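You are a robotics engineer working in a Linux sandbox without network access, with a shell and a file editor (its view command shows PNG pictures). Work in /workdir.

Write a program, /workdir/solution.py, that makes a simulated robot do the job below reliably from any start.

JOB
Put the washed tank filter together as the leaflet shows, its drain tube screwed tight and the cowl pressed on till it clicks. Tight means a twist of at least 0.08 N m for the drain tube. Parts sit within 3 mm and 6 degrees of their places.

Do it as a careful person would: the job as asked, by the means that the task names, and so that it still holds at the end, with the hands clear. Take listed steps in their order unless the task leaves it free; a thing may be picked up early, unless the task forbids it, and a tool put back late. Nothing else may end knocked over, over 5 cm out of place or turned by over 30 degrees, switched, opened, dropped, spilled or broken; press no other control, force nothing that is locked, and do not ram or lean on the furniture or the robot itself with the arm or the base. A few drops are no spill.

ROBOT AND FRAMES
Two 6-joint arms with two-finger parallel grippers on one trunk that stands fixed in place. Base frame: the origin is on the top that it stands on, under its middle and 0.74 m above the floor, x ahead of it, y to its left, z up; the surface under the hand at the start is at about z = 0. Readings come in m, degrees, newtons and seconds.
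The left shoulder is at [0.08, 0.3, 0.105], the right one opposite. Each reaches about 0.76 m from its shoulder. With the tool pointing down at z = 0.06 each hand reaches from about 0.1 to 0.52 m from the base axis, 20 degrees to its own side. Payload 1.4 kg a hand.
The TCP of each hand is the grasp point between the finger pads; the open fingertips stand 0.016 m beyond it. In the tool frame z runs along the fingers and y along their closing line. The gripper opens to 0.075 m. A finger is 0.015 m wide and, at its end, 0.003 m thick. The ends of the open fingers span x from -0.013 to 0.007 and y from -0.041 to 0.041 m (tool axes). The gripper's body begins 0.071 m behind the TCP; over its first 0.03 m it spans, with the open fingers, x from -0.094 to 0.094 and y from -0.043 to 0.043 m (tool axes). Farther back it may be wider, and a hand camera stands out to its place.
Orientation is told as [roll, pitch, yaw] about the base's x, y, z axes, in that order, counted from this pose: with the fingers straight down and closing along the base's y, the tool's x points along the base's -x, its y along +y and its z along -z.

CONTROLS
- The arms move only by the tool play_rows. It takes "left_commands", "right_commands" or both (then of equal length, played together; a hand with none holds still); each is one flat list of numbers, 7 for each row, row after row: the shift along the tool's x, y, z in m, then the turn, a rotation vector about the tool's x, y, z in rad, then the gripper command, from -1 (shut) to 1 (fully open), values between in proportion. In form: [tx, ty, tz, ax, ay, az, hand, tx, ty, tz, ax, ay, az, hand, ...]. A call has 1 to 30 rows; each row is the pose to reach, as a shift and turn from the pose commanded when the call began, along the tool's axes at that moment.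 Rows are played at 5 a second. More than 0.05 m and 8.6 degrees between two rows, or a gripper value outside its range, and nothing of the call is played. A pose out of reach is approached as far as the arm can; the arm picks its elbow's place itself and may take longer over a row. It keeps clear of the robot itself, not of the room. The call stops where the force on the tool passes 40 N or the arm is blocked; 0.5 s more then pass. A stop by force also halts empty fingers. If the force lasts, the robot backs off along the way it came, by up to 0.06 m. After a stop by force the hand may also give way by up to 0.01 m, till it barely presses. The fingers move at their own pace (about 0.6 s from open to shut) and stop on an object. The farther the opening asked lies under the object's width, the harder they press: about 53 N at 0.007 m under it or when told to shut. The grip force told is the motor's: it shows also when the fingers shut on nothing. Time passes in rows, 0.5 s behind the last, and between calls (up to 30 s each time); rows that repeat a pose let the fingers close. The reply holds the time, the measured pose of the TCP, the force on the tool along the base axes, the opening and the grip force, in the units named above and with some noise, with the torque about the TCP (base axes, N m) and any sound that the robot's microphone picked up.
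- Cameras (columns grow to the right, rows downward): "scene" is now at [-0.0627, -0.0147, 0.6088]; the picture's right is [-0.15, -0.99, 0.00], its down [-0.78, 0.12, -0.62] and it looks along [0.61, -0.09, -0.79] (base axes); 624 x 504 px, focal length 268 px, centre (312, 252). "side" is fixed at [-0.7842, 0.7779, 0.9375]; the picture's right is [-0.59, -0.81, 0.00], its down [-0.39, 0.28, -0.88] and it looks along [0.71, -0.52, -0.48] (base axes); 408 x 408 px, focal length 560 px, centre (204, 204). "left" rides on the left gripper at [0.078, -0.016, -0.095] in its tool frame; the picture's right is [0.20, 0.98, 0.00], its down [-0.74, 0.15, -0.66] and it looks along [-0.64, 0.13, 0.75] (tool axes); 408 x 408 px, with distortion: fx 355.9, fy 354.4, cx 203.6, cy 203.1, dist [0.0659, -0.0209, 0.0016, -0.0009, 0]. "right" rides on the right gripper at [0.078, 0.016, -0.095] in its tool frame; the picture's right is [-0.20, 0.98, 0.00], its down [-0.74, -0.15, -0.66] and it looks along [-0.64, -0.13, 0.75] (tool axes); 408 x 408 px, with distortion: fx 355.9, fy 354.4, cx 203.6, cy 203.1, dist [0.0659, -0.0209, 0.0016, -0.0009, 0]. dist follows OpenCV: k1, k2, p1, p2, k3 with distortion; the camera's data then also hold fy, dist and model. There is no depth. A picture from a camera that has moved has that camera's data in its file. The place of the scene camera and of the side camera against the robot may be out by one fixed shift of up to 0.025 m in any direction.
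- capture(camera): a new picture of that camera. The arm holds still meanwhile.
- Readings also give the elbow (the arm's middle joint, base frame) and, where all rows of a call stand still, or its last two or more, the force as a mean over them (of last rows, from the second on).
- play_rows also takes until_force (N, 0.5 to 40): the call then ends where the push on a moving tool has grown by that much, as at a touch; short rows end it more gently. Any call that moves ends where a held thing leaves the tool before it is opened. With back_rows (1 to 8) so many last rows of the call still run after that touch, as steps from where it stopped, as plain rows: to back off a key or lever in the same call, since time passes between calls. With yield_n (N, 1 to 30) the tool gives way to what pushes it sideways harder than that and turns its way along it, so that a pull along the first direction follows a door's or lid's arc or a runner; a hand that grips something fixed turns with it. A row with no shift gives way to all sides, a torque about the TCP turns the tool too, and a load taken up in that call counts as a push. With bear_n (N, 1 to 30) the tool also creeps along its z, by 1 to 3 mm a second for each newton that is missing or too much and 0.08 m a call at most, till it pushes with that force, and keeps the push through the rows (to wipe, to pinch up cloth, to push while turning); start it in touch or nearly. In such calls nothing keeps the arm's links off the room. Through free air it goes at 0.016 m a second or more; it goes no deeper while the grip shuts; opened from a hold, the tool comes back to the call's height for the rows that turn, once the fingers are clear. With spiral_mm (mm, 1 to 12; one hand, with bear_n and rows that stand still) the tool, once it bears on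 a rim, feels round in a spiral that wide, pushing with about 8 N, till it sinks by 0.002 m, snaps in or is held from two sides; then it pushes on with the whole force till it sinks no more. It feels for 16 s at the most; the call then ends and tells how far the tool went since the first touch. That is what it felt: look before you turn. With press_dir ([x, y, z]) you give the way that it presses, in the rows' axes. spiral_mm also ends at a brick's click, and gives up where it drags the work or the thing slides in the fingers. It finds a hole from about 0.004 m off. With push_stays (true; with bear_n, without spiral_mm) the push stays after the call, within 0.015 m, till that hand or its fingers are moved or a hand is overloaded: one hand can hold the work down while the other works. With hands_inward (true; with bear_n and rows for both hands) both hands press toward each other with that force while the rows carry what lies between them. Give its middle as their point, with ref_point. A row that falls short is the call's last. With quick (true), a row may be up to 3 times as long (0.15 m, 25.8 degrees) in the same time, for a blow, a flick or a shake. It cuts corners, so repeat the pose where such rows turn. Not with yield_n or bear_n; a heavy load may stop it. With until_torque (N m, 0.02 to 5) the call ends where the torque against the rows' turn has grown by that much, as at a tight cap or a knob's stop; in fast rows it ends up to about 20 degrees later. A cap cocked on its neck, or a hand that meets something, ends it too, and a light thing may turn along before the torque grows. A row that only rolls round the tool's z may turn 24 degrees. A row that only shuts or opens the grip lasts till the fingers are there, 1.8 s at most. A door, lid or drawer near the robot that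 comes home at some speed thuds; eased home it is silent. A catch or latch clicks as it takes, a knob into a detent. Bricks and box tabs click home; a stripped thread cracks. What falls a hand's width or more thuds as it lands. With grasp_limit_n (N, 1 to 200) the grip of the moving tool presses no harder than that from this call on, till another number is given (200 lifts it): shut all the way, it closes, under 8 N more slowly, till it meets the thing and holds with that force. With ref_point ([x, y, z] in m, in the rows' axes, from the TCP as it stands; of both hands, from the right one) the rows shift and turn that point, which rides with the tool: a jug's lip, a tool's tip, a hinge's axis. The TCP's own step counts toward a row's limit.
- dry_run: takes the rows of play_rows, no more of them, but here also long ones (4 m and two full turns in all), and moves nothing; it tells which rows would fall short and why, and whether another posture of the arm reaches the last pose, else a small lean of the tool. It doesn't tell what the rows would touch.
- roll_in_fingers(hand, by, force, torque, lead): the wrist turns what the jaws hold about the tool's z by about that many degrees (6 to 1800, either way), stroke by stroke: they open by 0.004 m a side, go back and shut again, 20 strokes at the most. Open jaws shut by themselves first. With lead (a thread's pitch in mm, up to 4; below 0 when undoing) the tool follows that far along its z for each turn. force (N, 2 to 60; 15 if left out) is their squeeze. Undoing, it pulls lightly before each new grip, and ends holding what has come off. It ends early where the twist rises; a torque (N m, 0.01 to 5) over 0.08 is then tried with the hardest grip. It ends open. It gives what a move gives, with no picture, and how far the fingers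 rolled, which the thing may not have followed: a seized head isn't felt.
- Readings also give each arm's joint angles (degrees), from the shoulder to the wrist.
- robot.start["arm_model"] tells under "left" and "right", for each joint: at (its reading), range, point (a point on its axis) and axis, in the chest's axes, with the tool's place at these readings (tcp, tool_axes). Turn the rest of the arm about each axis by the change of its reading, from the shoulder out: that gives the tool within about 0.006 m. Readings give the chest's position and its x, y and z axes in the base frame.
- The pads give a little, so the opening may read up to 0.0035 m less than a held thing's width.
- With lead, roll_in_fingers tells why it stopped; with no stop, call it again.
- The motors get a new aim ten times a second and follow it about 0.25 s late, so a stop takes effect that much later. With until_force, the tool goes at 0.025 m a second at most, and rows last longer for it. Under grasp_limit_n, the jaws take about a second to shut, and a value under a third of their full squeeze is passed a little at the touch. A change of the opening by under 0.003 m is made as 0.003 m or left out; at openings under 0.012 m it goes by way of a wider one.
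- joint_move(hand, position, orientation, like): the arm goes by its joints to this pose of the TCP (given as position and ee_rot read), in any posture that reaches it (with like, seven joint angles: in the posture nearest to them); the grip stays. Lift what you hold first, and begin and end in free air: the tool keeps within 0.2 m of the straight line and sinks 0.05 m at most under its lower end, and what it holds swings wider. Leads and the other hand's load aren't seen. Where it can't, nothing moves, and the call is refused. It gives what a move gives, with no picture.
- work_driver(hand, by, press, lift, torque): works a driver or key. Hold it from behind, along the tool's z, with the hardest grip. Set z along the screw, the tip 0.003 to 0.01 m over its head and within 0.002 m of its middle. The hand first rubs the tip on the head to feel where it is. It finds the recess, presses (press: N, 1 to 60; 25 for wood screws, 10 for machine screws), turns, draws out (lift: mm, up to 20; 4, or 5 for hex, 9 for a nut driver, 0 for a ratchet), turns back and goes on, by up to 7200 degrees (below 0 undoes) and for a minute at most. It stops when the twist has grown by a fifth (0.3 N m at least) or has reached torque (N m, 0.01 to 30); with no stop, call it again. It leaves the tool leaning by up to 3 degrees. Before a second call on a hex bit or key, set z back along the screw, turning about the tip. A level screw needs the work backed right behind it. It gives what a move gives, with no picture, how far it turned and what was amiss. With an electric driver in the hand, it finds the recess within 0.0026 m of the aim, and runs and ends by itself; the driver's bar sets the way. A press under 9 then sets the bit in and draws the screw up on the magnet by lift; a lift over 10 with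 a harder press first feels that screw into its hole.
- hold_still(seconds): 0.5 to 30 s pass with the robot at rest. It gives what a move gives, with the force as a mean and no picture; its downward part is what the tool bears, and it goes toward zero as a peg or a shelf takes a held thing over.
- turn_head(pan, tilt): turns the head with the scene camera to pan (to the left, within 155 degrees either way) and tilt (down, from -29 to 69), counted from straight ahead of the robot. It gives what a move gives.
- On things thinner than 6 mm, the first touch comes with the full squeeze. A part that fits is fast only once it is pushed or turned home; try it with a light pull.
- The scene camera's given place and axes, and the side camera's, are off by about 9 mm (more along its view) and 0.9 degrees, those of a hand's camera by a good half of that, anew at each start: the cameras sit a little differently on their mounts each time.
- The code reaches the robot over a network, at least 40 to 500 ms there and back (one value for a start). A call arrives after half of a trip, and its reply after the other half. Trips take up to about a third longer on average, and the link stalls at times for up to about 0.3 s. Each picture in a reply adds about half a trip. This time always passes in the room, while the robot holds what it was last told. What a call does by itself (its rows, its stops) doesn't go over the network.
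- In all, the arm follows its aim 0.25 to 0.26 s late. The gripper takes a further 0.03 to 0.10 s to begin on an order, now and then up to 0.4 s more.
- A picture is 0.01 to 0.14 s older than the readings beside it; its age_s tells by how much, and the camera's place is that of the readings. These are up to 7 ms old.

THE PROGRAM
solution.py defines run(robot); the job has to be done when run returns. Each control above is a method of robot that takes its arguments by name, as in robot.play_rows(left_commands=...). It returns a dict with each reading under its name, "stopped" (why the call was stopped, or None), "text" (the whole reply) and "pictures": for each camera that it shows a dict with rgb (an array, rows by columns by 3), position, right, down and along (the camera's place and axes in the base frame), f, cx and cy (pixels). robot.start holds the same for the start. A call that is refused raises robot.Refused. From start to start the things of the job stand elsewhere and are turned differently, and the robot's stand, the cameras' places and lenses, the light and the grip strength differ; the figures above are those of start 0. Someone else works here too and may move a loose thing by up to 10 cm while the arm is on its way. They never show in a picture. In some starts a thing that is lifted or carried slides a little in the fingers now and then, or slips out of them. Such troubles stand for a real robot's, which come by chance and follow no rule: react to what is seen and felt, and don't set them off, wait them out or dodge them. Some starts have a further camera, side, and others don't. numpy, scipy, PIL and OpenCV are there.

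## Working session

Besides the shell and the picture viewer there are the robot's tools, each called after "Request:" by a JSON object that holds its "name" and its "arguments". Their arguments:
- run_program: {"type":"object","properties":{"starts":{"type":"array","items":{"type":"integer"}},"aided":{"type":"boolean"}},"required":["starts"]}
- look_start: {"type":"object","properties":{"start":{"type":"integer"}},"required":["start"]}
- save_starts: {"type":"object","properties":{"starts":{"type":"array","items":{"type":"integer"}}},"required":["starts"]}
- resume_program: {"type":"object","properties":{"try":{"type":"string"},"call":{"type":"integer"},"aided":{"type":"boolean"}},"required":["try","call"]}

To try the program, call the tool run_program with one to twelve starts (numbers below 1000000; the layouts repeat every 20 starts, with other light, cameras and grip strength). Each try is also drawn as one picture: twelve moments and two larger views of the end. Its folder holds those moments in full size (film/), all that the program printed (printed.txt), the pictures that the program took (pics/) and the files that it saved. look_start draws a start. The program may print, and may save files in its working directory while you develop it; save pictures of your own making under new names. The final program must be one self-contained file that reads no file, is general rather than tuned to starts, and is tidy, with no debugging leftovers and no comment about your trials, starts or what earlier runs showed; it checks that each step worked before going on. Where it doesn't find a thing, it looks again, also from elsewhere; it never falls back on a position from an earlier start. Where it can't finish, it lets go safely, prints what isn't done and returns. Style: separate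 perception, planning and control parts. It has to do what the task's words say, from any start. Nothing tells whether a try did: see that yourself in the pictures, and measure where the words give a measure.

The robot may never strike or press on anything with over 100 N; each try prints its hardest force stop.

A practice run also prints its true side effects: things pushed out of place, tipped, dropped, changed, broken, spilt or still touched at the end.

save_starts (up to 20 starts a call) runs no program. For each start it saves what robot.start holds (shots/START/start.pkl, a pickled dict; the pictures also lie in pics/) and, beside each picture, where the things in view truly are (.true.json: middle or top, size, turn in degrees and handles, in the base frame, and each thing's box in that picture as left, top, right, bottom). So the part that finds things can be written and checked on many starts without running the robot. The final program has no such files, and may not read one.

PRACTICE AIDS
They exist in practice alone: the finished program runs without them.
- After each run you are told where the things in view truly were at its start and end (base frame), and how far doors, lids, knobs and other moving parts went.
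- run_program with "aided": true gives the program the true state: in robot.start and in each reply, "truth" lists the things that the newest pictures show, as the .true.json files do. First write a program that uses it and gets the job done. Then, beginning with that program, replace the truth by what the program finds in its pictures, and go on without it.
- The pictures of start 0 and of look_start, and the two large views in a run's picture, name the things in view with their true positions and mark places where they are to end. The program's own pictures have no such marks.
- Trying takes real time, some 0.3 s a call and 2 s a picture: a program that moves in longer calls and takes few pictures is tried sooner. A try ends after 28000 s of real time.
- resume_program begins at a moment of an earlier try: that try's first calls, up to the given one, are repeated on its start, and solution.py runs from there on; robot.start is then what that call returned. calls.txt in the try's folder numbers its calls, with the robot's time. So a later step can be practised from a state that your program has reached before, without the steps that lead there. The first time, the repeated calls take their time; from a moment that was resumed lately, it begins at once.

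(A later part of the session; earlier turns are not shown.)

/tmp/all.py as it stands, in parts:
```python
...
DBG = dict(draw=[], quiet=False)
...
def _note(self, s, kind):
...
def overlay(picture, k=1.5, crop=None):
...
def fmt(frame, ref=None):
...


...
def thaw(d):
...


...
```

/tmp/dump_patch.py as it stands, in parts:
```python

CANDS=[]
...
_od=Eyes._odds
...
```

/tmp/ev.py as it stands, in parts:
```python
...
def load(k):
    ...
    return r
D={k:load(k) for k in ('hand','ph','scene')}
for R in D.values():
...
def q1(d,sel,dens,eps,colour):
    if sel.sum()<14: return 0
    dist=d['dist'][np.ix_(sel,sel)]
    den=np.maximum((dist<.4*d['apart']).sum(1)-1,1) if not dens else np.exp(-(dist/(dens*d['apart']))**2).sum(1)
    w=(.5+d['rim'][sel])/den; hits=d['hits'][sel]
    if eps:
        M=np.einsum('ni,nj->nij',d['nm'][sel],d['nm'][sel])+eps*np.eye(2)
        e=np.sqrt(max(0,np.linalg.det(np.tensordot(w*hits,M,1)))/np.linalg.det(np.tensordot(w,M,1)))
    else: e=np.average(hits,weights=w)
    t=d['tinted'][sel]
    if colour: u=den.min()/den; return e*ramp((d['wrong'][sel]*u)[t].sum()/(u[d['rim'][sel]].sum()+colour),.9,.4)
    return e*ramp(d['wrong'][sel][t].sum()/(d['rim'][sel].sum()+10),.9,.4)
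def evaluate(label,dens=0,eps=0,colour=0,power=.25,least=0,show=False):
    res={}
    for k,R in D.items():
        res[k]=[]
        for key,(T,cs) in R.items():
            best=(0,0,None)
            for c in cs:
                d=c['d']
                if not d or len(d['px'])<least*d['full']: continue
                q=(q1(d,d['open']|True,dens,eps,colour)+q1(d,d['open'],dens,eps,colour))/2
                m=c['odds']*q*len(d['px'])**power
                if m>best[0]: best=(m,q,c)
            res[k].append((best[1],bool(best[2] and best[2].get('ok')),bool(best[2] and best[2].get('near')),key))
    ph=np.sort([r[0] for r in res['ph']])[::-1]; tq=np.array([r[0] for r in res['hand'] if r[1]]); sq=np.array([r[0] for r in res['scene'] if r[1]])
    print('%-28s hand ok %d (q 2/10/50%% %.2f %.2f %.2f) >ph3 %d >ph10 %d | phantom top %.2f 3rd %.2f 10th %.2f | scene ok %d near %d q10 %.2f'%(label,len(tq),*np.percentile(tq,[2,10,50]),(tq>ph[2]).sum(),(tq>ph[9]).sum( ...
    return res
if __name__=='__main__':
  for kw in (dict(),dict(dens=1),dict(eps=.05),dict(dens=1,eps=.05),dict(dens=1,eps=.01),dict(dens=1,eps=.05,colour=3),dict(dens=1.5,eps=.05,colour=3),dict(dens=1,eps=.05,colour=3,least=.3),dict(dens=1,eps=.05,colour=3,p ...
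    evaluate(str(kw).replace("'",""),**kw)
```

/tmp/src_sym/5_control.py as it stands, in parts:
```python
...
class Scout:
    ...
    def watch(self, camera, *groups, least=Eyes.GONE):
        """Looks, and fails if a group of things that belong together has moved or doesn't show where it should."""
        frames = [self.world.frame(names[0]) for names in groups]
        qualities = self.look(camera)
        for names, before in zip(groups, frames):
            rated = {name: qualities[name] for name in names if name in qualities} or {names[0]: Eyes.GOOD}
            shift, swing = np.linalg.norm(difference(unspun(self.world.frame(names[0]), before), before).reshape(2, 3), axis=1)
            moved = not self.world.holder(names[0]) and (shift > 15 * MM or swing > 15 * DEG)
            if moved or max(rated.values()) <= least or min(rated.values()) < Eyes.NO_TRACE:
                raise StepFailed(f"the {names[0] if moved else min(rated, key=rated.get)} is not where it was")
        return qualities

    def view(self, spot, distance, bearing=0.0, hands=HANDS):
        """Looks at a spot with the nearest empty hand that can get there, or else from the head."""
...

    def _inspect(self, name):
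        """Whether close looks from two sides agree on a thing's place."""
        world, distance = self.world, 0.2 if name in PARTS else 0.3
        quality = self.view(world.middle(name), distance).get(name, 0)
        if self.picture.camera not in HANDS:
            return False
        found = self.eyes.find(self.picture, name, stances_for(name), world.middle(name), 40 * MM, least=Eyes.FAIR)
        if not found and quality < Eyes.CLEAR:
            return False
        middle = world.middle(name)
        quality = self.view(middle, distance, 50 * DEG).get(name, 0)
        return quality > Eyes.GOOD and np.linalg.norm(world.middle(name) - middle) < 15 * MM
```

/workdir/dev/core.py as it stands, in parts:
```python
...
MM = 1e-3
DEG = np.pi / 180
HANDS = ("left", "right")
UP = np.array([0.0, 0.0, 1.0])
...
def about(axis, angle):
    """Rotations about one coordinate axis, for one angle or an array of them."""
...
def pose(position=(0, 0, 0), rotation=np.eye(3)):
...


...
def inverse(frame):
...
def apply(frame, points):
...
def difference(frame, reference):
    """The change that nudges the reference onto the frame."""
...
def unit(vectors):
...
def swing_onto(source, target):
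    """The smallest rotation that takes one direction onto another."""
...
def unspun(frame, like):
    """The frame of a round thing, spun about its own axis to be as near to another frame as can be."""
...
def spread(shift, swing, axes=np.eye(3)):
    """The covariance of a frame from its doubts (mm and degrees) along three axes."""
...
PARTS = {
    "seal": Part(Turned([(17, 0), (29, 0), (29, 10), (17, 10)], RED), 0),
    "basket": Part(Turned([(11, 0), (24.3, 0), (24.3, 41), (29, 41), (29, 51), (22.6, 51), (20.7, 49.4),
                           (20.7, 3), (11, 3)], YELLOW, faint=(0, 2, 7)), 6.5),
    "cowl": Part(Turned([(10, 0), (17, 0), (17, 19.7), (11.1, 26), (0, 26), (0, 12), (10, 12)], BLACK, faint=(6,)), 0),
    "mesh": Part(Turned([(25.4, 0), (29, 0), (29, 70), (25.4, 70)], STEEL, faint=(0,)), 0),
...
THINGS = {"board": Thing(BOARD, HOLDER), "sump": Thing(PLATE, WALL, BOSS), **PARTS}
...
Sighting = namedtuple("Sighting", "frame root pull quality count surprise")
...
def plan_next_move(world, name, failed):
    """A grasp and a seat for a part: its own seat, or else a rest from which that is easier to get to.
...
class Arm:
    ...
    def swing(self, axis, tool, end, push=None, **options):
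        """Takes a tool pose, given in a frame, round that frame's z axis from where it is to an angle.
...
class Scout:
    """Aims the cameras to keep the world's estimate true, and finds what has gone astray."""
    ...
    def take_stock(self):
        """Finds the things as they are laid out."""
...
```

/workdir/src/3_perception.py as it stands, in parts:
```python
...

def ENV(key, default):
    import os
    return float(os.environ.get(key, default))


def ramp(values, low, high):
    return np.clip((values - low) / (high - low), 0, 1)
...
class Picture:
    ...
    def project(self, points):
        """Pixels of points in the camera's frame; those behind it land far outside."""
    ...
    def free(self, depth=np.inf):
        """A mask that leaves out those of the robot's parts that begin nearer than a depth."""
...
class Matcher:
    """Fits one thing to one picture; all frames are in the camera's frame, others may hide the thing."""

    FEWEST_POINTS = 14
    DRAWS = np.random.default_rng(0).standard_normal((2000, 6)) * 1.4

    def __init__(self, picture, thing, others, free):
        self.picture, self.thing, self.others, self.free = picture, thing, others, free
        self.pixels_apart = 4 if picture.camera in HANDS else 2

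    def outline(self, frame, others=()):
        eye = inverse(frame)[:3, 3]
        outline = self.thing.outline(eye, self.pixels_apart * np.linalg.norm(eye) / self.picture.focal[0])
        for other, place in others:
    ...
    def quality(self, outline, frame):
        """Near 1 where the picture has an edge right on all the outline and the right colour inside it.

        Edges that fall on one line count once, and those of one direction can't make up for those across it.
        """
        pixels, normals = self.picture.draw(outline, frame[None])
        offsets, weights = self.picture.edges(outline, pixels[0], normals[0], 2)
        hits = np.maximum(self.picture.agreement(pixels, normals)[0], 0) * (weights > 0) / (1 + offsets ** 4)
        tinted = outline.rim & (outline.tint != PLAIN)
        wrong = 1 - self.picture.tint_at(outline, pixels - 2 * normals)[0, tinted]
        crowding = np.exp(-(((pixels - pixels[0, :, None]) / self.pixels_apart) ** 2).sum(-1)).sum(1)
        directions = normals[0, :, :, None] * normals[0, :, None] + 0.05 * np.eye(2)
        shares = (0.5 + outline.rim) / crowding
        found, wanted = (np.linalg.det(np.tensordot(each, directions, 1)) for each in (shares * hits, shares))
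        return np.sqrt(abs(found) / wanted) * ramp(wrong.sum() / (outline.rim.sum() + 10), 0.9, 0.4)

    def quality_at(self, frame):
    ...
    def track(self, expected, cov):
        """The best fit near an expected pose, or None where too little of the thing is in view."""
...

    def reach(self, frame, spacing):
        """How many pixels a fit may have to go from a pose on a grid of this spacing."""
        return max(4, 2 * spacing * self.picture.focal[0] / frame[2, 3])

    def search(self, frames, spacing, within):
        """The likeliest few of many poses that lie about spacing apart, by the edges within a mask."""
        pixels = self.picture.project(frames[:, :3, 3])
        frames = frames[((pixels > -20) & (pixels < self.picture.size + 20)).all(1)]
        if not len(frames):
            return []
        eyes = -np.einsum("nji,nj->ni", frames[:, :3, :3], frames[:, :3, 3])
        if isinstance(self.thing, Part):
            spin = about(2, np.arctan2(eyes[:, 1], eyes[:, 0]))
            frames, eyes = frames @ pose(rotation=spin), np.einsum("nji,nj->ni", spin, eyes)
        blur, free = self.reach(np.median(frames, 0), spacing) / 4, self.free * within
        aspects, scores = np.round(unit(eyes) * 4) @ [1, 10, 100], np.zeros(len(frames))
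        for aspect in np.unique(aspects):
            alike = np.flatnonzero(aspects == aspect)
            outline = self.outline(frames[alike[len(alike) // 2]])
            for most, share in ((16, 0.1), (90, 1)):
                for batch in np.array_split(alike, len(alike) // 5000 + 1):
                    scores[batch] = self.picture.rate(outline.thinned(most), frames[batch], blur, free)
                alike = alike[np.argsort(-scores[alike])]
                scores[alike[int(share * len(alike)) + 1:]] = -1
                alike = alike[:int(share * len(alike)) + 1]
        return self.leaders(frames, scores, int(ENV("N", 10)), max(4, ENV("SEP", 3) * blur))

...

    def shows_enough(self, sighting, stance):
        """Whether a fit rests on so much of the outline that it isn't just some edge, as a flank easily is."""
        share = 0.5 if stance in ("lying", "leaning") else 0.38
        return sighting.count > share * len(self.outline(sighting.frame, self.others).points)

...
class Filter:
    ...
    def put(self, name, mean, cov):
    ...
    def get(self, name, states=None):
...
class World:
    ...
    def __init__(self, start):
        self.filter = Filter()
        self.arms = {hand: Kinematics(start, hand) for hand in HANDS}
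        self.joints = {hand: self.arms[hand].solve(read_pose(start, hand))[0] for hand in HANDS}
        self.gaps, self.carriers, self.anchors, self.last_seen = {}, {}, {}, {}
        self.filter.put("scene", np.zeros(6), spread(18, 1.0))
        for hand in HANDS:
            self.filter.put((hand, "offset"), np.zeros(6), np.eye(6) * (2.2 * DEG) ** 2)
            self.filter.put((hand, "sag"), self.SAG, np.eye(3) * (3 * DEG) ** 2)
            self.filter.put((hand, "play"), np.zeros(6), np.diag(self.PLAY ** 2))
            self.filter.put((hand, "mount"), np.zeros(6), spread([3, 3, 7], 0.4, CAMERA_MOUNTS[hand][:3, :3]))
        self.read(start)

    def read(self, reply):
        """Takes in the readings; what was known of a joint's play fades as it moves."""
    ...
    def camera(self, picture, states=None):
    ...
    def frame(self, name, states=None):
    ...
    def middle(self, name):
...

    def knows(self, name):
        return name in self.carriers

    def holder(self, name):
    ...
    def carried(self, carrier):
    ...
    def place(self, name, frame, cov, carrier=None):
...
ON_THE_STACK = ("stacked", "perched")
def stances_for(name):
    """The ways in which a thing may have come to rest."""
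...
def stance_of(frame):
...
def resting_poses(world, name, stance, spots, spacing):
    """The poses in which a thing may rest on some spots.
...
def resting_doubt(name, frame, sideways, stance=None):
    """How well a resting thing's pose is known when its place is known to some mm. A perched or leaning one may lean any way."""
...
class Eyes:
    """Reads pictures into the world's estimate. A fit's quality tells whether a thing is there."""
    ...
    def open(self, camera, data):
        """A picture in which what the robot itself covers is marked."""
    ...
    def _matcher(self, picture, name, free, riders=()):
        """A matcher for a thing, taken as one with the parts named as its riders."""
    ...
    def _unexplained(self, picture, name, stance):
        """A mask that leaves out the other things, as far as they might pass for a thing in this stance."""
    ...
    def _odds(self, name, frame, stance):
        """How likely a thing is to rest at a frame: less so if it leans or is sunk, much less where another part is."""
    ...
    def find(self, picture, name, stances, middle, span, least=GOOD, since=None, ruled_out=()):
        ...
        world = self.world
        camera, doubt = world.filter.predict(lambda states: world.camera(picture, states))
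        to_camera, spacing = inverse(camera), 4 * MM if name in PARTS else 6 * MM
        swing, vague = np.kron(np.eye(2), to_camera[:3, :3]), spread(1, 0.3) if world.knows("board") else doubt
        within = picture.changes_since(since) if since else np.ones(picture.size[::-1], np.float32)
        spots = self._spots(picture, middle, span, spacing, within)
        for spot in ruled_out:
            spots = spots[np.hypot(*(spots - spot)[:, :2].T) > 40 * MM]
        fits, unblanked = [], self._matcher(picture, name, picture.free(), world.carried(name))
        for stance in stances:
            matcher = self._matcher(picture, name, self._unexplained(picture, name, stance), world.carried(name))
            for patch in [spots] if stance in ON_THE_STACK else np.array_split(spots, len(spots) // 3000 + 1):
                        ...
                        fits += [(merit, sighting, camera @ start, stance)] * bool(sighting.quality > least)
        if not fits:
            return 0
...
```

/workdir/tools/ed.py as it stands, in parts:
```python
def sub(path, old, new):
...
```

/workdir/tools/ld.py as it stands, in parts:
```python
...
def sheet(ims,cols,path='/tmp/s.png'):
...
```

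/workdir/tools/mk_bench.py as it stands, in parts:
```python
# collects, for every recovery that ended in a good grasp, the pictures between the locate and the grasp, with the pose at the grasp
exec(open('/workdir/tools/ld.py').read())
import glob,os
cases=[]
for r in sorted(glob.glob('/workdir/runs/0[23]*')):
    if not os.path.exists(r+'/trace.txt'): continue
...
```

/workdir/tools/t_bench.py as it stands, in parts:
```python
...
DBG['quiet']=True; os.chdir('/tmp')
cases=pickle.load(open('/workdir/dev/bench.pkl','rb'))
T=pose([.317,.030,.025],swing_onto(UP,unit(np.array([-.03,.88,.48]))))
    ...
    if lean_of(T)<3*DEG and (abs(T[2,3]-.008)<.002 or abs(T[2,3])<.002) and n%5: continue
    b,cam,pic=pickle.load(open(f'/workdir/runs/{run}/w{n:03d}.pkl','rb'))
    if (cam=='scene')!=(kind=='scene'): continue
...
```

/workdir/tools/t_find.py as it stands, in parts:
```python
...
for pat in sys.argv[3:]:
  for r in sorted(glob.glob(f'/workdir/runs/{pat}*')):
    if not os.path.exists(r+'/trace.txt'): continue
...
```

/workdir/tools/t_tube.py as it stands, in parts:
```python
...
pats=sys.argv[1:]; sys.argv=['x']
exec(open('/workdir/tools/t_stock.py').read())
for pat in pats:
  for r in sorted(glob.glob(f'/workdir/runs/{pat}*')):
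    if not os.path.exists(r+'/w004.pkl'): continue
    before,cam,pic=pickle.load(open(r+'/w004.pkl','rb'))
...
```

```bash
cd /workdir && python - <<'E'
exec(open('/workdir/tools/ed.py').read())
sub(3,'''def ENV(key, default):
    import os
    return float(os.environ.get(key, default))


''','')
sub(3,'''int(ENV("N", 10)), max(4, ENV("SEP", 3) * blur))''','''10, max(4, 3 * blur))''')
sub(3,'''    def reach(self, frame, spacing):
        """How many pixels a fit may have to go from a pose on a grid of this spacing."""
        return max(4, 2 * spacing * self.picture.focal[0] / frame[2, 3])

''','')
sub(3,'''        blur, free = self.reach(np.median(frames, 0), spacing) / 4, self.free * within
''','''        blur, free = max(1, spacing / 2 * self.picture.focal[0] / np.median(frames[:, 2, 3])), self.free * within
''')
sub(3,'''    DRAWS = np.random.default_rng(0).standard_normal((2000, 6)) * 1.4
''','''    DRAWS = np.r_[np.zeros((1, 6)), np.random.default_rng(0).standard_normal((2000, 6)) * 1.4]
''')
s=open('/workdir/src/3_perception.py').read()
a=s.index("        fits, unblanked = [], self._matcher("); b=s.index("        if not fits:")
s=s[:a]+'''        fits, matcher = [], self._matcher(picture, name, picture.free(), world.carried(name))
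        for stance in stances:
            blanked = self._matcher(picture, name, self._unexplained(picture, name, stance), world.carried(name))
            for patch in [spots] if stance in ON_THE_STACK else np.array_split(spots, len(spots) // 3000 + 1):
                poses = to_camera @ resting_poses(world, name, stance, patch, spacing)
                for start in matcher.search(poses, spacing, within * (0.5 + blanked.free)):
                    sighting = matcher.track(start, swing @ (resting_doubt(name, camera @ start, 3, stance) + vague) @ swing.T)
                    if sighting and matcher.shows_enough(sighting, stance):
                        sighting = sighting._replace(quality=(sighting.quality + blanked.quality_at(sighting.frame)) / 2)
                        merit = self._odds(name, camera @ sighting.frame, stance) * Matcher.merit(sighting)
                        fits += [(merit, sighting, camera @ start, stance)] * bool(sighting.quality > least)
'''+s[b:]
open('/workdir/src/3_perception.py','w').write(s)
E
cat > tools/t_stock.py <<'E'
# replays the first overview of past runs and compares with where the things were when first seen close (part/parts first)
exec(open('/workdir/tools/ld.py').read())
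import sys,glob,json
DBG['quiet']=True
os.chdir('/tmp')
FITS=[]; Q={}
_od=Eyes._odds; _me=Matcher.merit; _find=Eyes.find
def od(self,name,frame,stance):
    o=_od(self,name,frame,stance); s=sys._getframe(1).f_locals['sighting']; FITS.append((name,frame,o*_me(s),s.quality)); return o
Eyes._odds=od
def find(self,p,name,*a,**k):
    Q[name]=_find(self,p,name,*a,**k); return Q[name]
Eyes.find=find
class R:
    def capture(s,camera): return dict(pictures={camera:s.pic})
    def turn_head(s,**k): pass
k,K=map(int,sys.argv[1].split('/'))
for r in [r for pat in sys.argv[2:] for r in sorted(glob.glob(f'/workdir/runs/{pat}*'))][k::K]:
    if not os.path.exists(r+'/w004.pkl'): continue
    before,cam,pic=pickle.load(open(r+'/w004.pkl','rb'))
    if cam!='scene' or before['carriers']: continue
    w=thaw(before); rb=R(); rb.pic=pic; rb.start=dict(pictures={h:None for h in HANDS})
    for h in HANDS:
        if (h,'sag') not in w.filter.blocks: w.filter.put((h,'sag'),np.zeros(3),np.eye(3)*1e-8)
    sc=Scout(rb,w,{}); sc.park=lambda *a:None; sc.eyes.calibrate=lambda *a:None
    sc._read=lambda c: setattr(sc,'picture',sc.eyes.open(c,pic))
    FITS.clear(); t=time.process_time(); sc.take_stock(); out=[]
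    for n in THINGS:
        fs=[f[1:] for f in FITS if f[0]==n]
        if not fs: out.append(f'{n} NOFIT'); continue
        own=max(fs,key=lambda f:f[1]); riv=max([f for f in fs if np.linalg.norm((f[0]-own[0])[:3,3])>=.03],key=lambda f:f[1],default=(0,0,0))
        p=(inverse(w.frame('board'))@own[0])[:2,3]*1e3
        out.append(f'{n}{"" if w.knows(n) else " MISSING"} ({p[0]:.0f},{p[1]:.0f}) q{own[2]:.2f}/{riv[2]:.2f}' if n in('mesh','tube') or riv[1]>.75*own[1] or not w.knows(n) else '')
    print(r.split('/')[-1],' '.join(filter(None,out)),'%.0fs'%(time.process_time()-t),flush=True)
E
./build.sh > /dev/null; export OMP_NUM_THREADS=1 OPENBLAS_NUM_THREADS=1; time (python tools/t_stock.py 0/2 036 037 038 039 030 > /tmp/st0.txt & python tools/t_stock.py 1/2 036 037 038 039 030 > /tmp/st1.txt; wait); sort /tmp/st0.txt /tmp/st1.txt
```

```text
030_start68 mesh (50,-52) q0.57/0.29 tube (54,63) q0.65/0.00 9s
030_start70 mesh (39,-64) q0.56/0.33 tube (53,63) q0.56/0.00 8s
030_start71 mesh (49,-53) q0.56/0.35 tube (53,62) q0.53/0.00 10s
030_start72 mesh (35,-67) q0.53/0.29 tube (7,125) q0.59/0.45 12s
030_start75 mesh (31,-68) q0.53/0.28 tube (58,62) q0.63/0.00 10s
030_start76 mesh (47,-53) q0.43/0.38 tube (4,43) q0.56/0.40 11s
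030_start77 mesh (49,-53) q0.45/0.27 tube (54,63) q0.69/0.00 9s
030_start78 mesh (49,-52) q0.46/0.27 tube (64,11) q0.82/0.46 13s
030_start79 mesh (49,-54) q0.42/0.30 tube (43,4) q0.50/0.49 12s
030_start80 mesh (49,-54) q0.47/0.31 tube (57,62) q0.57/0.00 9s
030_start82 mesh (50,-53) q0.56/0.26 tube (58,63) q0.63/0.00 10s
030_start84 mesh (48,-52) q0.49/0.22 tube (53,63) q0.46/0.00 9s
036_start100 mesh (47,-51) q0.45/0.27 tube (53,62) q0.61/0.00 8s
036_start101 mesh (50,-52) q0.50/0.28 tube (37,-6) q0.75/0.45 12s
036_start102 mesh (50,-52) q0.61/0.27 tube (59,63) q0.67/0.00 9s
036_start103 mesh (49,-53) q0.48/0.28 tube (53,63) q0.50/0.00 9s
036_start104 mesh (49,-53) q0.50/0.29 tube (58,62) q0.57/0.00 9s
036_start105 mesh (49,-52) q0.54/0.28 tube (58,62) q0.65/0.00 10s
036_start106 mesh (49,-53) q0.55/0.33 tube (62,62) q0.53/0.00 10s
036_start107 mesh (59,-55) q0.48/0.26 tube (111,-11) q0.80/0.41 14s
036_start108 mesh (49,-53) q0.61/0.30 tube (58,63) q0.67/0.00 9s
036_start109 mesh (48,-53) q0.60/0.21 tube (57,62) q0.53/0.00 9s
036_start110 mesh (39,-65) q0.58/0.31 tube (57,62) q0.59/0.00 9s
036_start111 mesh (48,-53) q0.46/0.27 tube (53,63) q0.58/0.00 9s
037_start104 mesh (48,-53) q0.52/0.28 tube (58,62) q0.53/0.00 9s
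037_start112 mesh (35,-67) q0.54/0.32 tube (35,27) q0.53/0.55 11s
037_start113 mesh MISSING (48,-52) q0.37/0.26 tube (1,80) q0.68/0.44 12s
037_start114 mesh (44,-70) q0.50/0.29 tube (58,62) q0.55/0.00 9s
037_start115 mesh (29,-66) q0.56/0.31 tube (55,62) q0.60/0.00 10s
037_start116 mesh (59,-56) q0.43/0.32 tube (-3,47) q0.57/0.39 11s
037_start117 mesh (49,-53) q0.48/0.25 tube (54,62) q0.66/0.00 9s
037_start118 mesh (50,-52) q0.52/0.26 tube (63,11) q0.81/0.41 13s
037_start119 mesh (48,-54) q0.47/0.30 tube (-9,135) q0.52/0.47 12s
037_start121 mesh (50,-52) q0.48/0.25 tube (37,-6) q0.74/0.46 12s
037_start124 mesh (47,-53) q0.50/0.27 tube (58,62) q0.47/0.00 9s
037_start127 mesh (59,-55) q0.45/0.24 tube (111,-12) q0.72/0.41 11s
038_start130 mesh (39,-66) q0.50/0.34 tube (54,62) q0.56/0.00 9s
038_start132 mesh (32,-66) q0.50/0.23 tube (7,125) q0.61/0.51 13s
038_start133 mesh (49,-52) q0.50/0.23 tube (2,81) q0.67/0.39 11s
038_start134 mesh (44,-71) q0.54/0.29 tube (57,62) q0.66/0.00 8s
038_start136 mesh (50,-51) q0.61/0.38 tube (-3,46) q0.61/0.36 13s
038_start138 mesh (45,-55) q0.41/0.25 tube (64,10) q0.81/0.48 13s
038_start139 mesh (49,-53) q0.48/0.32 tube (-9,135) q0.60/0.49 13s
038_start141 mesh (50,-52) q0.50/0.26 tube (36,-5) q0.77/0.43 13s
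038_start143 mesh (49,-52) q0.51/0.30 tube (53,63) q0.57/0.00 9s
038_start147 mesh (59,-55) q0.58/0.28 tube (110,-12) q0.75/0.43 13s
038_start156 mesh (50,-52) q0.50/0.33 tube (-3,47) q0.62/0.38 13s
038_start159 mesh (45,-53) q0.44/0.29 tube (-10,135) q0.64/0.50 14s
039_start132 mesh (32,-66) q0.48/0.28 tube (8,124) q0.62/0.49 13s
039_start133 mesh (49,-52) q0.49/0.27 tube (3,81) q0.67/0.40 11s
039_start138 mesh (49,-54) q0.41/0.29 tube (64,10) q0.80/0.50 13s
039_start144 mesh (48,-53) q0.48/0.34 tube (59,62) q0.46/0.00 10s
039_start145 mesh (49,-53) q0.52/0.29 tube (58,62) q0.59/0.00 10s
039_start146 mesh (49,-53) q0.52/0.27 tube (54,63) q0.51/0.00 10s
039_start148 mesh (50,-53) q0.49/0.40 tube (55,62) q0.58/0.00 9s
039_start149 mesh (49,-53) q0.52/0.22 tube (54,63) q0.44/0.00 8s
039_start152 mesh MISSING (32,-71) q0.38/0.23 tube (8,124) q0.52/0.44 13s
039_start153 mesh (48,-52) q0.41/0.23 tube (2,80) q0.67/0.39 13s
039_start159 mesh (49,-53) q0.41/0.26 tube (-9,135) q0.65/0.44 13s
039_start84 mesh (48,-52) q0.48/0.19 tube (53,63) q0.46/0.00 9s
real	5m56.794s
user	10m40.748s
sys	0m2.594s
```

```bash
cd /workdir && cat > /tmp/v.py <<'E'
import sys; sys.argv=['x','0/1']
exec(open('/workdir/tools/t_stock.py').read())
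ims=[]
for run in ('037_start112','030_start79','037_start119','039_start152'):
    before,cam,pic=pickle.load(open(f'/workdir/runs/{run}/w004.pkl','rb')); w=thaw(before); rb=R(); rb.pic=pic; rb.start=dict(pictures={h:None for h in HANDS})
    for h in HANDS:
        if (h,'sag') not in w.filter.blocks: w.filter.put((h,'sag'),np.zeros(3),np.eye(3)*1e-8)
    sc=Scout(rb,w,{}); sc.park=lambda *a:None; sc.eyes.calibrate=lambda *a:None
    sc._read=lambda c: setattr(sc,'picture',sc.eyes.open(c,pic))
    FITS.clear(); sc.take_stock(); p=sc.picture; tc=inverse(w.camera(p)); fs=sorted([f for f in FITS if f[0]=='tube'],key=lambda f:-f[2])
    print(run,[(round(f[2],2),round(f[3],2),(inverse(w.frame('board'))@f[1])[:3,3].round(3).tolist()) for f in fs[:4]])
    c=p.project(apply(tc,w.middle('tube'))); s=45
    for f in fs[:3]:
        DBG['draw']=[]; _note(sc.eyes._matcher(p,'tube',p.free()),Sighting(tc@f[1],0,0,f[3],0,0),'S'); ims.append(overlay(p,4,(c[0]-s,c[1]-s,c[0]+s,c[1]+s))[0])
sheet(ims[0::3]+ims[1::3]+ims[2::3],4)
E
python /tmp/v.py
```

```text
037_start112 [(np.float64(1.59), np.float64(0.53), [0.035, 0.027, 0.019]), (np.float64(1.59), np.float64(0.55), [0.008, 0.125, 0.019]), (np.float64(1.56), np.float64(0.54), [0.007, 0.125, 0.02]), (np.float64(1.2), np.float64(0.4), [0.052, -0.007, 0.019])]
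030_start79 [(np.float64(1.53), np.float64(0.5), [0.043, 0.004, 0.018]), (np.float64(1.45), np.float64(0.49), [-0.01, 0.136, 0.019]), (np.float64(1.41), np.float64(0.48), [0.001, 0.096, 0.019]), (np.float64(1.21), np.float64(0.43), [-0.002, 0.137, 0.016])]
037_start119 [(np.float64(1.53), np.float64(0.52), [-0.009, 0.135, 0.018]), (np.float64(1.43), np.float64(0.47), [0.043, 0.005, 0.018]), (np.float64(1.29), np.float64(0.5), [0.028, 0.048, 0.012]), (np.float64(1.28), np.float64(0.43), [-0.022, 0.159, 0.017])]
039_start152 [(np.float64(1.56), np.float64(0.52), [0.008, 0.124, 0.019]), (np.float64(1.48), np.float64(0.52), [0.008, 0.122, 0.019]), (np.float64(1.47), np.float64(0.5), [0.001, 0.124, 0.025]), (np.float64(1.44), np.float64(0.5), [0.014, 0.124, 0.013])]
```

View /tmp/s.png

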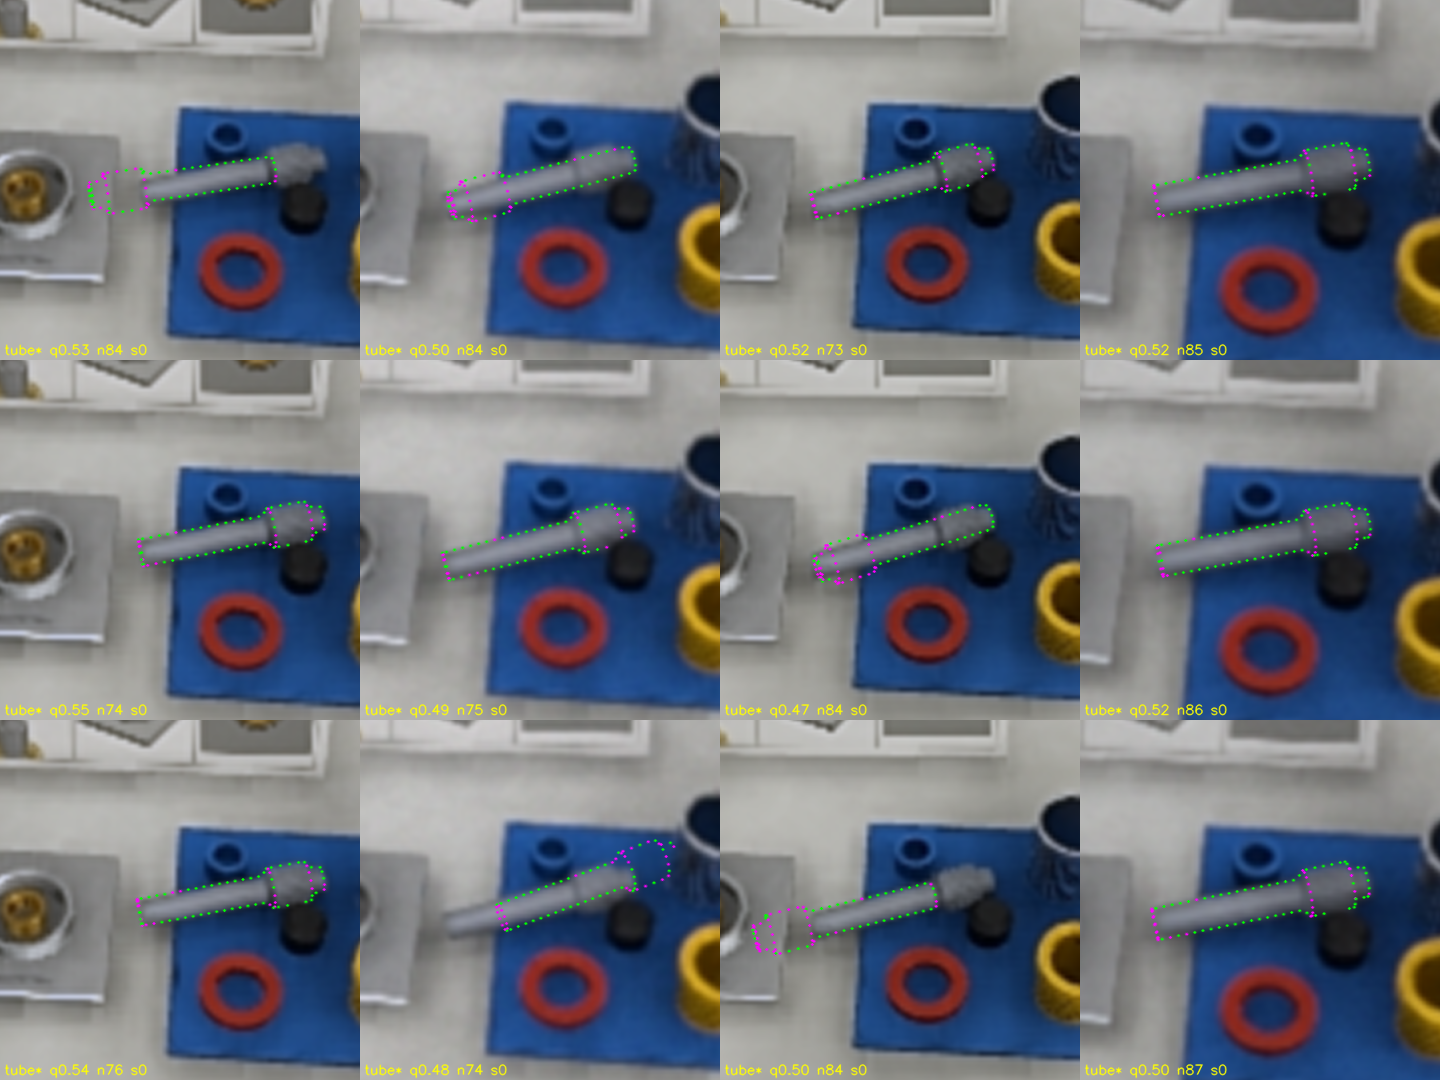

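```bash
cd /workdir && cat > /tmp/ds.py <<'E'
import sys; part=sys.argv[1]; sys.argv=['x','0/1']
src=open('/workdir/tools/t_stock.py').read().replace("Eyes._odds=od\n","")
exec(src); exec(open('/tmp/dump_patch.py').read())
TR={12:(8,124),19:(-9,135),13:(2,80),16:(-3,47),18:(64,11),7:(111,-12),1:(37,-6)}; out={}
rs=[r for r in sorted(glob.glob('/workdir/runs/0[23]*')) if int(r.split('start')[1])%20 in TR and os.path.exists(r+'/w004.pkl')]
for r in rs[int(part)::2]:
    before,cam,pic=pickle.load(open(r+'/w004.pkl','rb'))
    if cam!='scene' or before.get('carriers',1): continue
    w=thaw(before); rb=R(); rb.pic=pic; rb.start=dict(pictures={h:None for h in HANDS})
    for h in HANDS:
        if (h,'sag') not in w.filter.blocks: w.filter.put((h,'sag'),np.zeros(3),np.eye(3)*1e-8)
    sc=Scout(rb,w,{}); sc.park=lambda *a:None; sc.eyes.calibrate=lambda *a:None
    sc._read=lambda c: setattr(sc,'picture',sc.eyes.open(c,pic))
    CANDS.clear(); sc.take_stock(); cs=[c for c in CANDS if c['stance']=='lying']; t=np.array(TR[int(r.split('start')[1])%20])*1e-3
    good=[c for c in cs if np.linalg.norm((inverse(w.frame('board'))@c['world'])[:2,3]-t)<.012]
    if good: out[r.split('/')[-1],4,'tube']=(good[0]['world'],cs)
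    else: print('no candidate',r)
pickle.dump(out,open(f'/tmp/d_stock_{part}.pkl','wb'))
E
export OMP_NUM_THREADS=1 OPENBLAS_NUM_THREADS=1; time (python /tmp/ds.py 0 & python /tmp/ds.py 1; wait)
python - <<'E'
s=open('/tmp/ev.py').read()
s=s.replace("('hand','ph','scene')","('hand','ph','scene','stock')")
s=s.replace("    if colour: u=den","    if colour: return e*ramp(d['wrong'][sel][t].sum()/(d['rim'][sel].sum()+10),*colour)\n    if 0: u=den")
s=s.replace("            res[k].append((best[1],","            if k=='stock': marg.append(max(m for m,ok in ms if ok)/max(m for m,ok in ms if not ok))\n            res[k].append((best[1],").replace("            best=(0,0,None)","            best=(0,0,None); ms=[]").replace("                if m>best[0]","                ms.append((m,c.get('ok')))\n                if m>best[0]").replace("    res={}\n","    res={}; marg=[]\n")
s=s.replace("    return res","    print(' '*30,'stock ok %d/%d margin %s q %s'%(sum(r[1] for r in res['stock']),len(marg),np.sort(marg)[:6].round(2),np.sort([r[0] for r in res['stock']])[:4].round(2)))\n    return res")
s=s[:s.index("  for kw in")]+'''  for kw in (dict(),dict(dens=1),dict(dens=1,eps=.05),dict(dens=1,eps=.3),dict(dens=1,eps=.05,colour=(.9,.1)),dict(dens=1,eps=.15,colour=(.9,.1)),dict(dens=1,eps=.3,colour=(.9,.1)),dict(dens=1,eps=.15,colour=(1,0))):
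    evaluate(str(kw).replace("'",""),**kw)
'''
open('/tmp/ev.py','w').write(s)
E
python /tmp/ev.py
```

```text
{}                           hand ok 128 (q 2/10/50% 0.50 0.58 0.69) >ph3 101 >ph10 120 | phantom top 0.84 3rd 0.62 10th 0.56 | scene ok 41 near 45 q10 0.55
                               stock ok 43/43 margin [1.06 1.15 1.2  1.22 1.23 1.23] q [0.6  0.62 0.62 0.63]
{dens: 1}                    hand ok 128 (q 2/10/50% 0.51 0.59 0.70) >ph3 125 >ph10 127 | phantom top 0.75 3rd 0.51 10th 0.48 | scene ok 42 near 44 q10 0.57
                               stock ok 43/43 margin [1.06 1.13 1.16 1.16 1.17 1.18] q [0.64 0.67 0.68 0.69]
{dens: 1, eps: 0.05}         hand ok 127 (q 2/10/50% 0.49 0.57 0.70) >ph3 127 >ph10 127 | phantom top 0.47 3rd 0.46 10th 0.37 | scene ok 40 near 45 q10 0.55
                               stock ok 42/43 margin [0.95 1.   1.07 1.14 1.17 1.2 ] q [0.51 0.52 0.52 0.55]
{dens: 1, eps: 0.3}          hand ok 127 (q 2/10/50% 0.50 0.60 0.70) >ph3 126 >ph10 127 | phantom top 0.62 3rd 0.46 10th 0.42 | scene ok 42 near 44 q10 0.55
                               stock ok 43/43 margin [1.04 1.1  1.12 1.15 1.17 1.19] q [0.61 0.61 0.63 0.64]
{dens: 1, eps: 0.05, colour: (0.9, 0.1)} hand ok 127 (q 2/10/50% 0.49 0.57 0.69) >ph3 127 >ph10 127 | phantom top 0.47 3rd 0.45 10th 0.33 | scene ok 44 near 48 q10 0.47
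                               stock ok 42/43 margin [0.95 1.   1.07 1.14 1.17 1.2 ] q [0.51 0.52 0.52 0.55]
{dens: 1, eps: 0.15, colour: (0.9, 0.1)} hand ok 127 (q 2/10/50% 0.49 0.57 0.68) >ph3 127 >ph10 127 | phantom top 0.52 3rd 0.46 10th 0.34 | scene ok 44 near 47 q10 0.51
                               stock ok 43/43 margin [1.02 1.05 1.12 1.15 1.15 1.17] q [0.57 0.59 0.59 0.6 ]
{dens: 1, eps: 0.3, colour: (0.9, 0.1)} hand ok 127 (q 2/10/50% 0.50 0.57 0.69) >ph3 127 >ph10 127 | phantom top 0.61 3rd 0.45 10th 0.37 | scene ok 44 near 47 q10 0.52
                               stock ok 43/43 margin [1.04 1.1  1.12 1.15 1.17 1.19] q [0.61 0.61 0.63 0.64]
{dens: 1, eps: 0.15, colour: (1, 0)} hand ok 128 (q 2/10/50% 0.47 0.55 0.68) >ph3 127 >ph10 128 | phantom top 0.47 3rd 0.46 10th 0.33 | scene ok 44 near 48 q10 0.48
                               stock ok 43/43 margin [1.07 1.07 1.16 1.17 1.19 1.2 ] q [0.57 0.59 0.59 0.6 ]
real	5m45.330s
user	9m54.560s
sys	0m3.745s
```

```bash
cd /workdir && python - <<'E'
exec(open('/workdir/tools/ed.py').read())
sub(3,"normals[0, :, None] + 0.05 * np.eye(2)","normals[0, :, None] + 0.25 * np.eye(2)")
sub(3,'''    def knows(self, name):''','''    def has_moved(self, name, before):
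        shift, swing = np.linalg.norm(difference(unspun(self.frame(name), before), before).reshape(2, 3), axis=1)
        return shift > 15 * MM or swing > 15 * DEG

    def knows(self, name):''')
sub(5,'''            shift, swing = np.linalg.norm(difference(unspun(self.world.frame(names[0]), before), before).reshape(2, 3), axis=1)
            moved = not self.world.holder(names[0]) and (shift > 15 * MM or swing > 15 * DEG)
''','''            moved = not self.world.holder(names[0]) and self.world.has_moved(names[0], before)
''')
s=open('/workdir/src/5_control.py').read()
a=s.index("    def _inspect(self, name):")
s=s[:a]+'''    def _inspect(self, name):
        """Whether close looks from two sides agree on how a thing lies. It may be hidden from one side."""
        world, earlier, fruitless = self.world, None, 0
        for bearing in np.array([0, 50, -50, 0]) * DEG:
            quality = self.view(world.middle(name), 0.2 if name in PARTS else 0.3, bearing).get(name, 0)
            if self.picture.camera not in HANDS:
                break
            least = Eyes.FAIR if earlier is None else max(Eyes.FAIR, quality + 0.1)
            found = self.eyes.find(self.picture, name, stances_for(name), world.middle(name), 40 * MM, least)
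            if earlier is not None and (found or quality > Eyes.GOOD) and not world.has_moved(name, earlier):
                return True
            if found or quality > Eyes.CLEAR:
                earlier = world.frame(name)
            elif fruitless:
                break
            else:
                fruitless += 1
        return False
'''
open('/workdir/src/5_control.py','w').write(s)
E
./build.sh >/dev/null; cat > /tmp/pl.py <<'E'
exec(open('/workdir/tools/ld.py').read())
cases=pickle.load(open('/workdir/dev/bench.pkl','rb')); seen={}
for run,n,name,T,S,B in cases:
    if name=='mesh' and stance_of(T)!='upright': seen[run,round(T[0,3],4)]=(run,n,T)
seen[0]=('039_start153',120,pose([.317,.030,.025],swing_onto(UP,unit(np.array([-.03,.88,.48])))))
flip=pose([0,0,.07],about(0,np.pi))
for run,n,T in seen.values():
    w=thaw(pickle.load(open(f'/workdir/runs/{run}/w{n:03d}.pkl','rb'))[0])
    for h in HANDS:
        if (h,'sag') not in w.filter.blocks: w.filter.put((h,'sag'),np.zeros(3),np.eye(3)*1e-8)
    print(run,fmt(T))
    for G in (T,T@flip):
        w.place('mesh',G,spread(1,1))
        try: plan_next_move(w,'mesh',[])
        except StepFailed as e: print(e)
E
python /tmp/pl.py
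```

```text
028_start60 [243.5    8.85  40.55] axis [ 0.67 -0.74 -0.02]
GRASP mesh lying left cost 8.5 tilt 100 h 46 q [-61.  30.  83.  60. -12. -11.] REST [175.25  64.75  29.  ] axis [ 0.71 -0.71  0.  ] 8.8s
GRASP mesh lying right cost 2.9 tilt 60 h 41 q [ 76.  27. 101.  56.  33. -50.] home 0.7s
028_start73 [293.76 -53.16  37.81] axis [-0.56  0.83 -0.  ]
GRASP mesh lying right cost 2.9 tilt 60 h 41 q [ 75.  29.  99.  57.  37. -41.] home 0.7s
GRASP mesh lying right cost 11.7 tilt 100 h 26 q [ 52.  20.  97.  67.   9. 108.] REST [135.25 -64.75  29.  ] axis [0.71 0.71 0.  ] 8.6s
030_start75 [186.66 275.89  29.08] axis [ 0.7  -0.72 -0.  ]
GRASP mesh lying right cost 4.2 tilt 60 h 41 q [ 63.  44.  76.  33. -23. 109.] home 0.6s
GRASP mesh lying left cost 8.1 tilt 90 h 45 q [ -9.  -4. 131.  64.  15.  38.] REST [224.75 224.75  29.  ] axis [-0.71 -0.71  0.  ] 7.0s
030_start78 [485.43  38.69  27.97] axis [0.06 1.   0.01]
GRASP mesh lying left cost 2.8 tilt 60 h 41 q [ -13.   29.  102.   25.   26. -100.] home 0.6s
GRASP mesh lying left cost 11.6 tilt 70 h 43 q [-44.  51.  60.  61. -33.  47.] home 0.5s
030_start80 [291.03 -40.71  38.4 ] axis [-0.7   0.71 -0.  ]
GRASP mesh lying right cost 3.0 tilt 60 h 41 q [ 77.  26. 102.  55.  34. -52.] home 0.7s
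GRASP mesh lying left cost 8.6 tilt 100 h 46 q [-64.  32.  82.  62. -20. -16.] REST [175.25  64.75  29.  ] axis [ 0.71 -0.71  0.  ] 8.8s
031_start68 [365.98   2.23  58.13] axis [-0.51  0.72 -0.46]
GRASP mesh inverted right cost 7.6 tilt 125 h 34 q [ 53.  17. 105.  35.  -3. -86.] REST [155.25  15.25  29.  ] axis [0.71 0.71 0.  ] 6.5s
GRASP mesh lying left cost 8.7 tilt 100 h 46 q [-47.   7. 120.  15.  -5.   8.] REST [175.25  35.25  29.  ] axis [0.71 0.71 0.  ] 8.6s
032_start72 [464.41 166.18  26.68] axis [-0.98 -0.2  -0.  ]
GRASP mesh lying left cost 9.0 tilt 90 h 45 q [-16.  33.  83.  61.   6. -27.] REST [400. 205.  29.] axis [0. 1. 0.] 5.3s
GRASP mesh lying left cost 9.1 tilt 100 h 46 q [-18.  30.  87.  53.  -2. -29.] REST [145.  20.  29.] axis [1. 0. 0.] 8.4s
039_start153 [317.  30.  25.] axis [-0.03  0.88  0.48]
GRASP mesh lying right cost 3.2 tilt 60 h 41 q [ 66.  44.  63.  66.  23. -14.] home 0.7s
GRASP mesh inverted left cost 7.1 tilt 135 h 35 q [-45.   7. 113.  41.   5.  49.] REST [135.25  84.75  29.  ] axis [ 0.71 -0.71  0.  ] 9.1s
```

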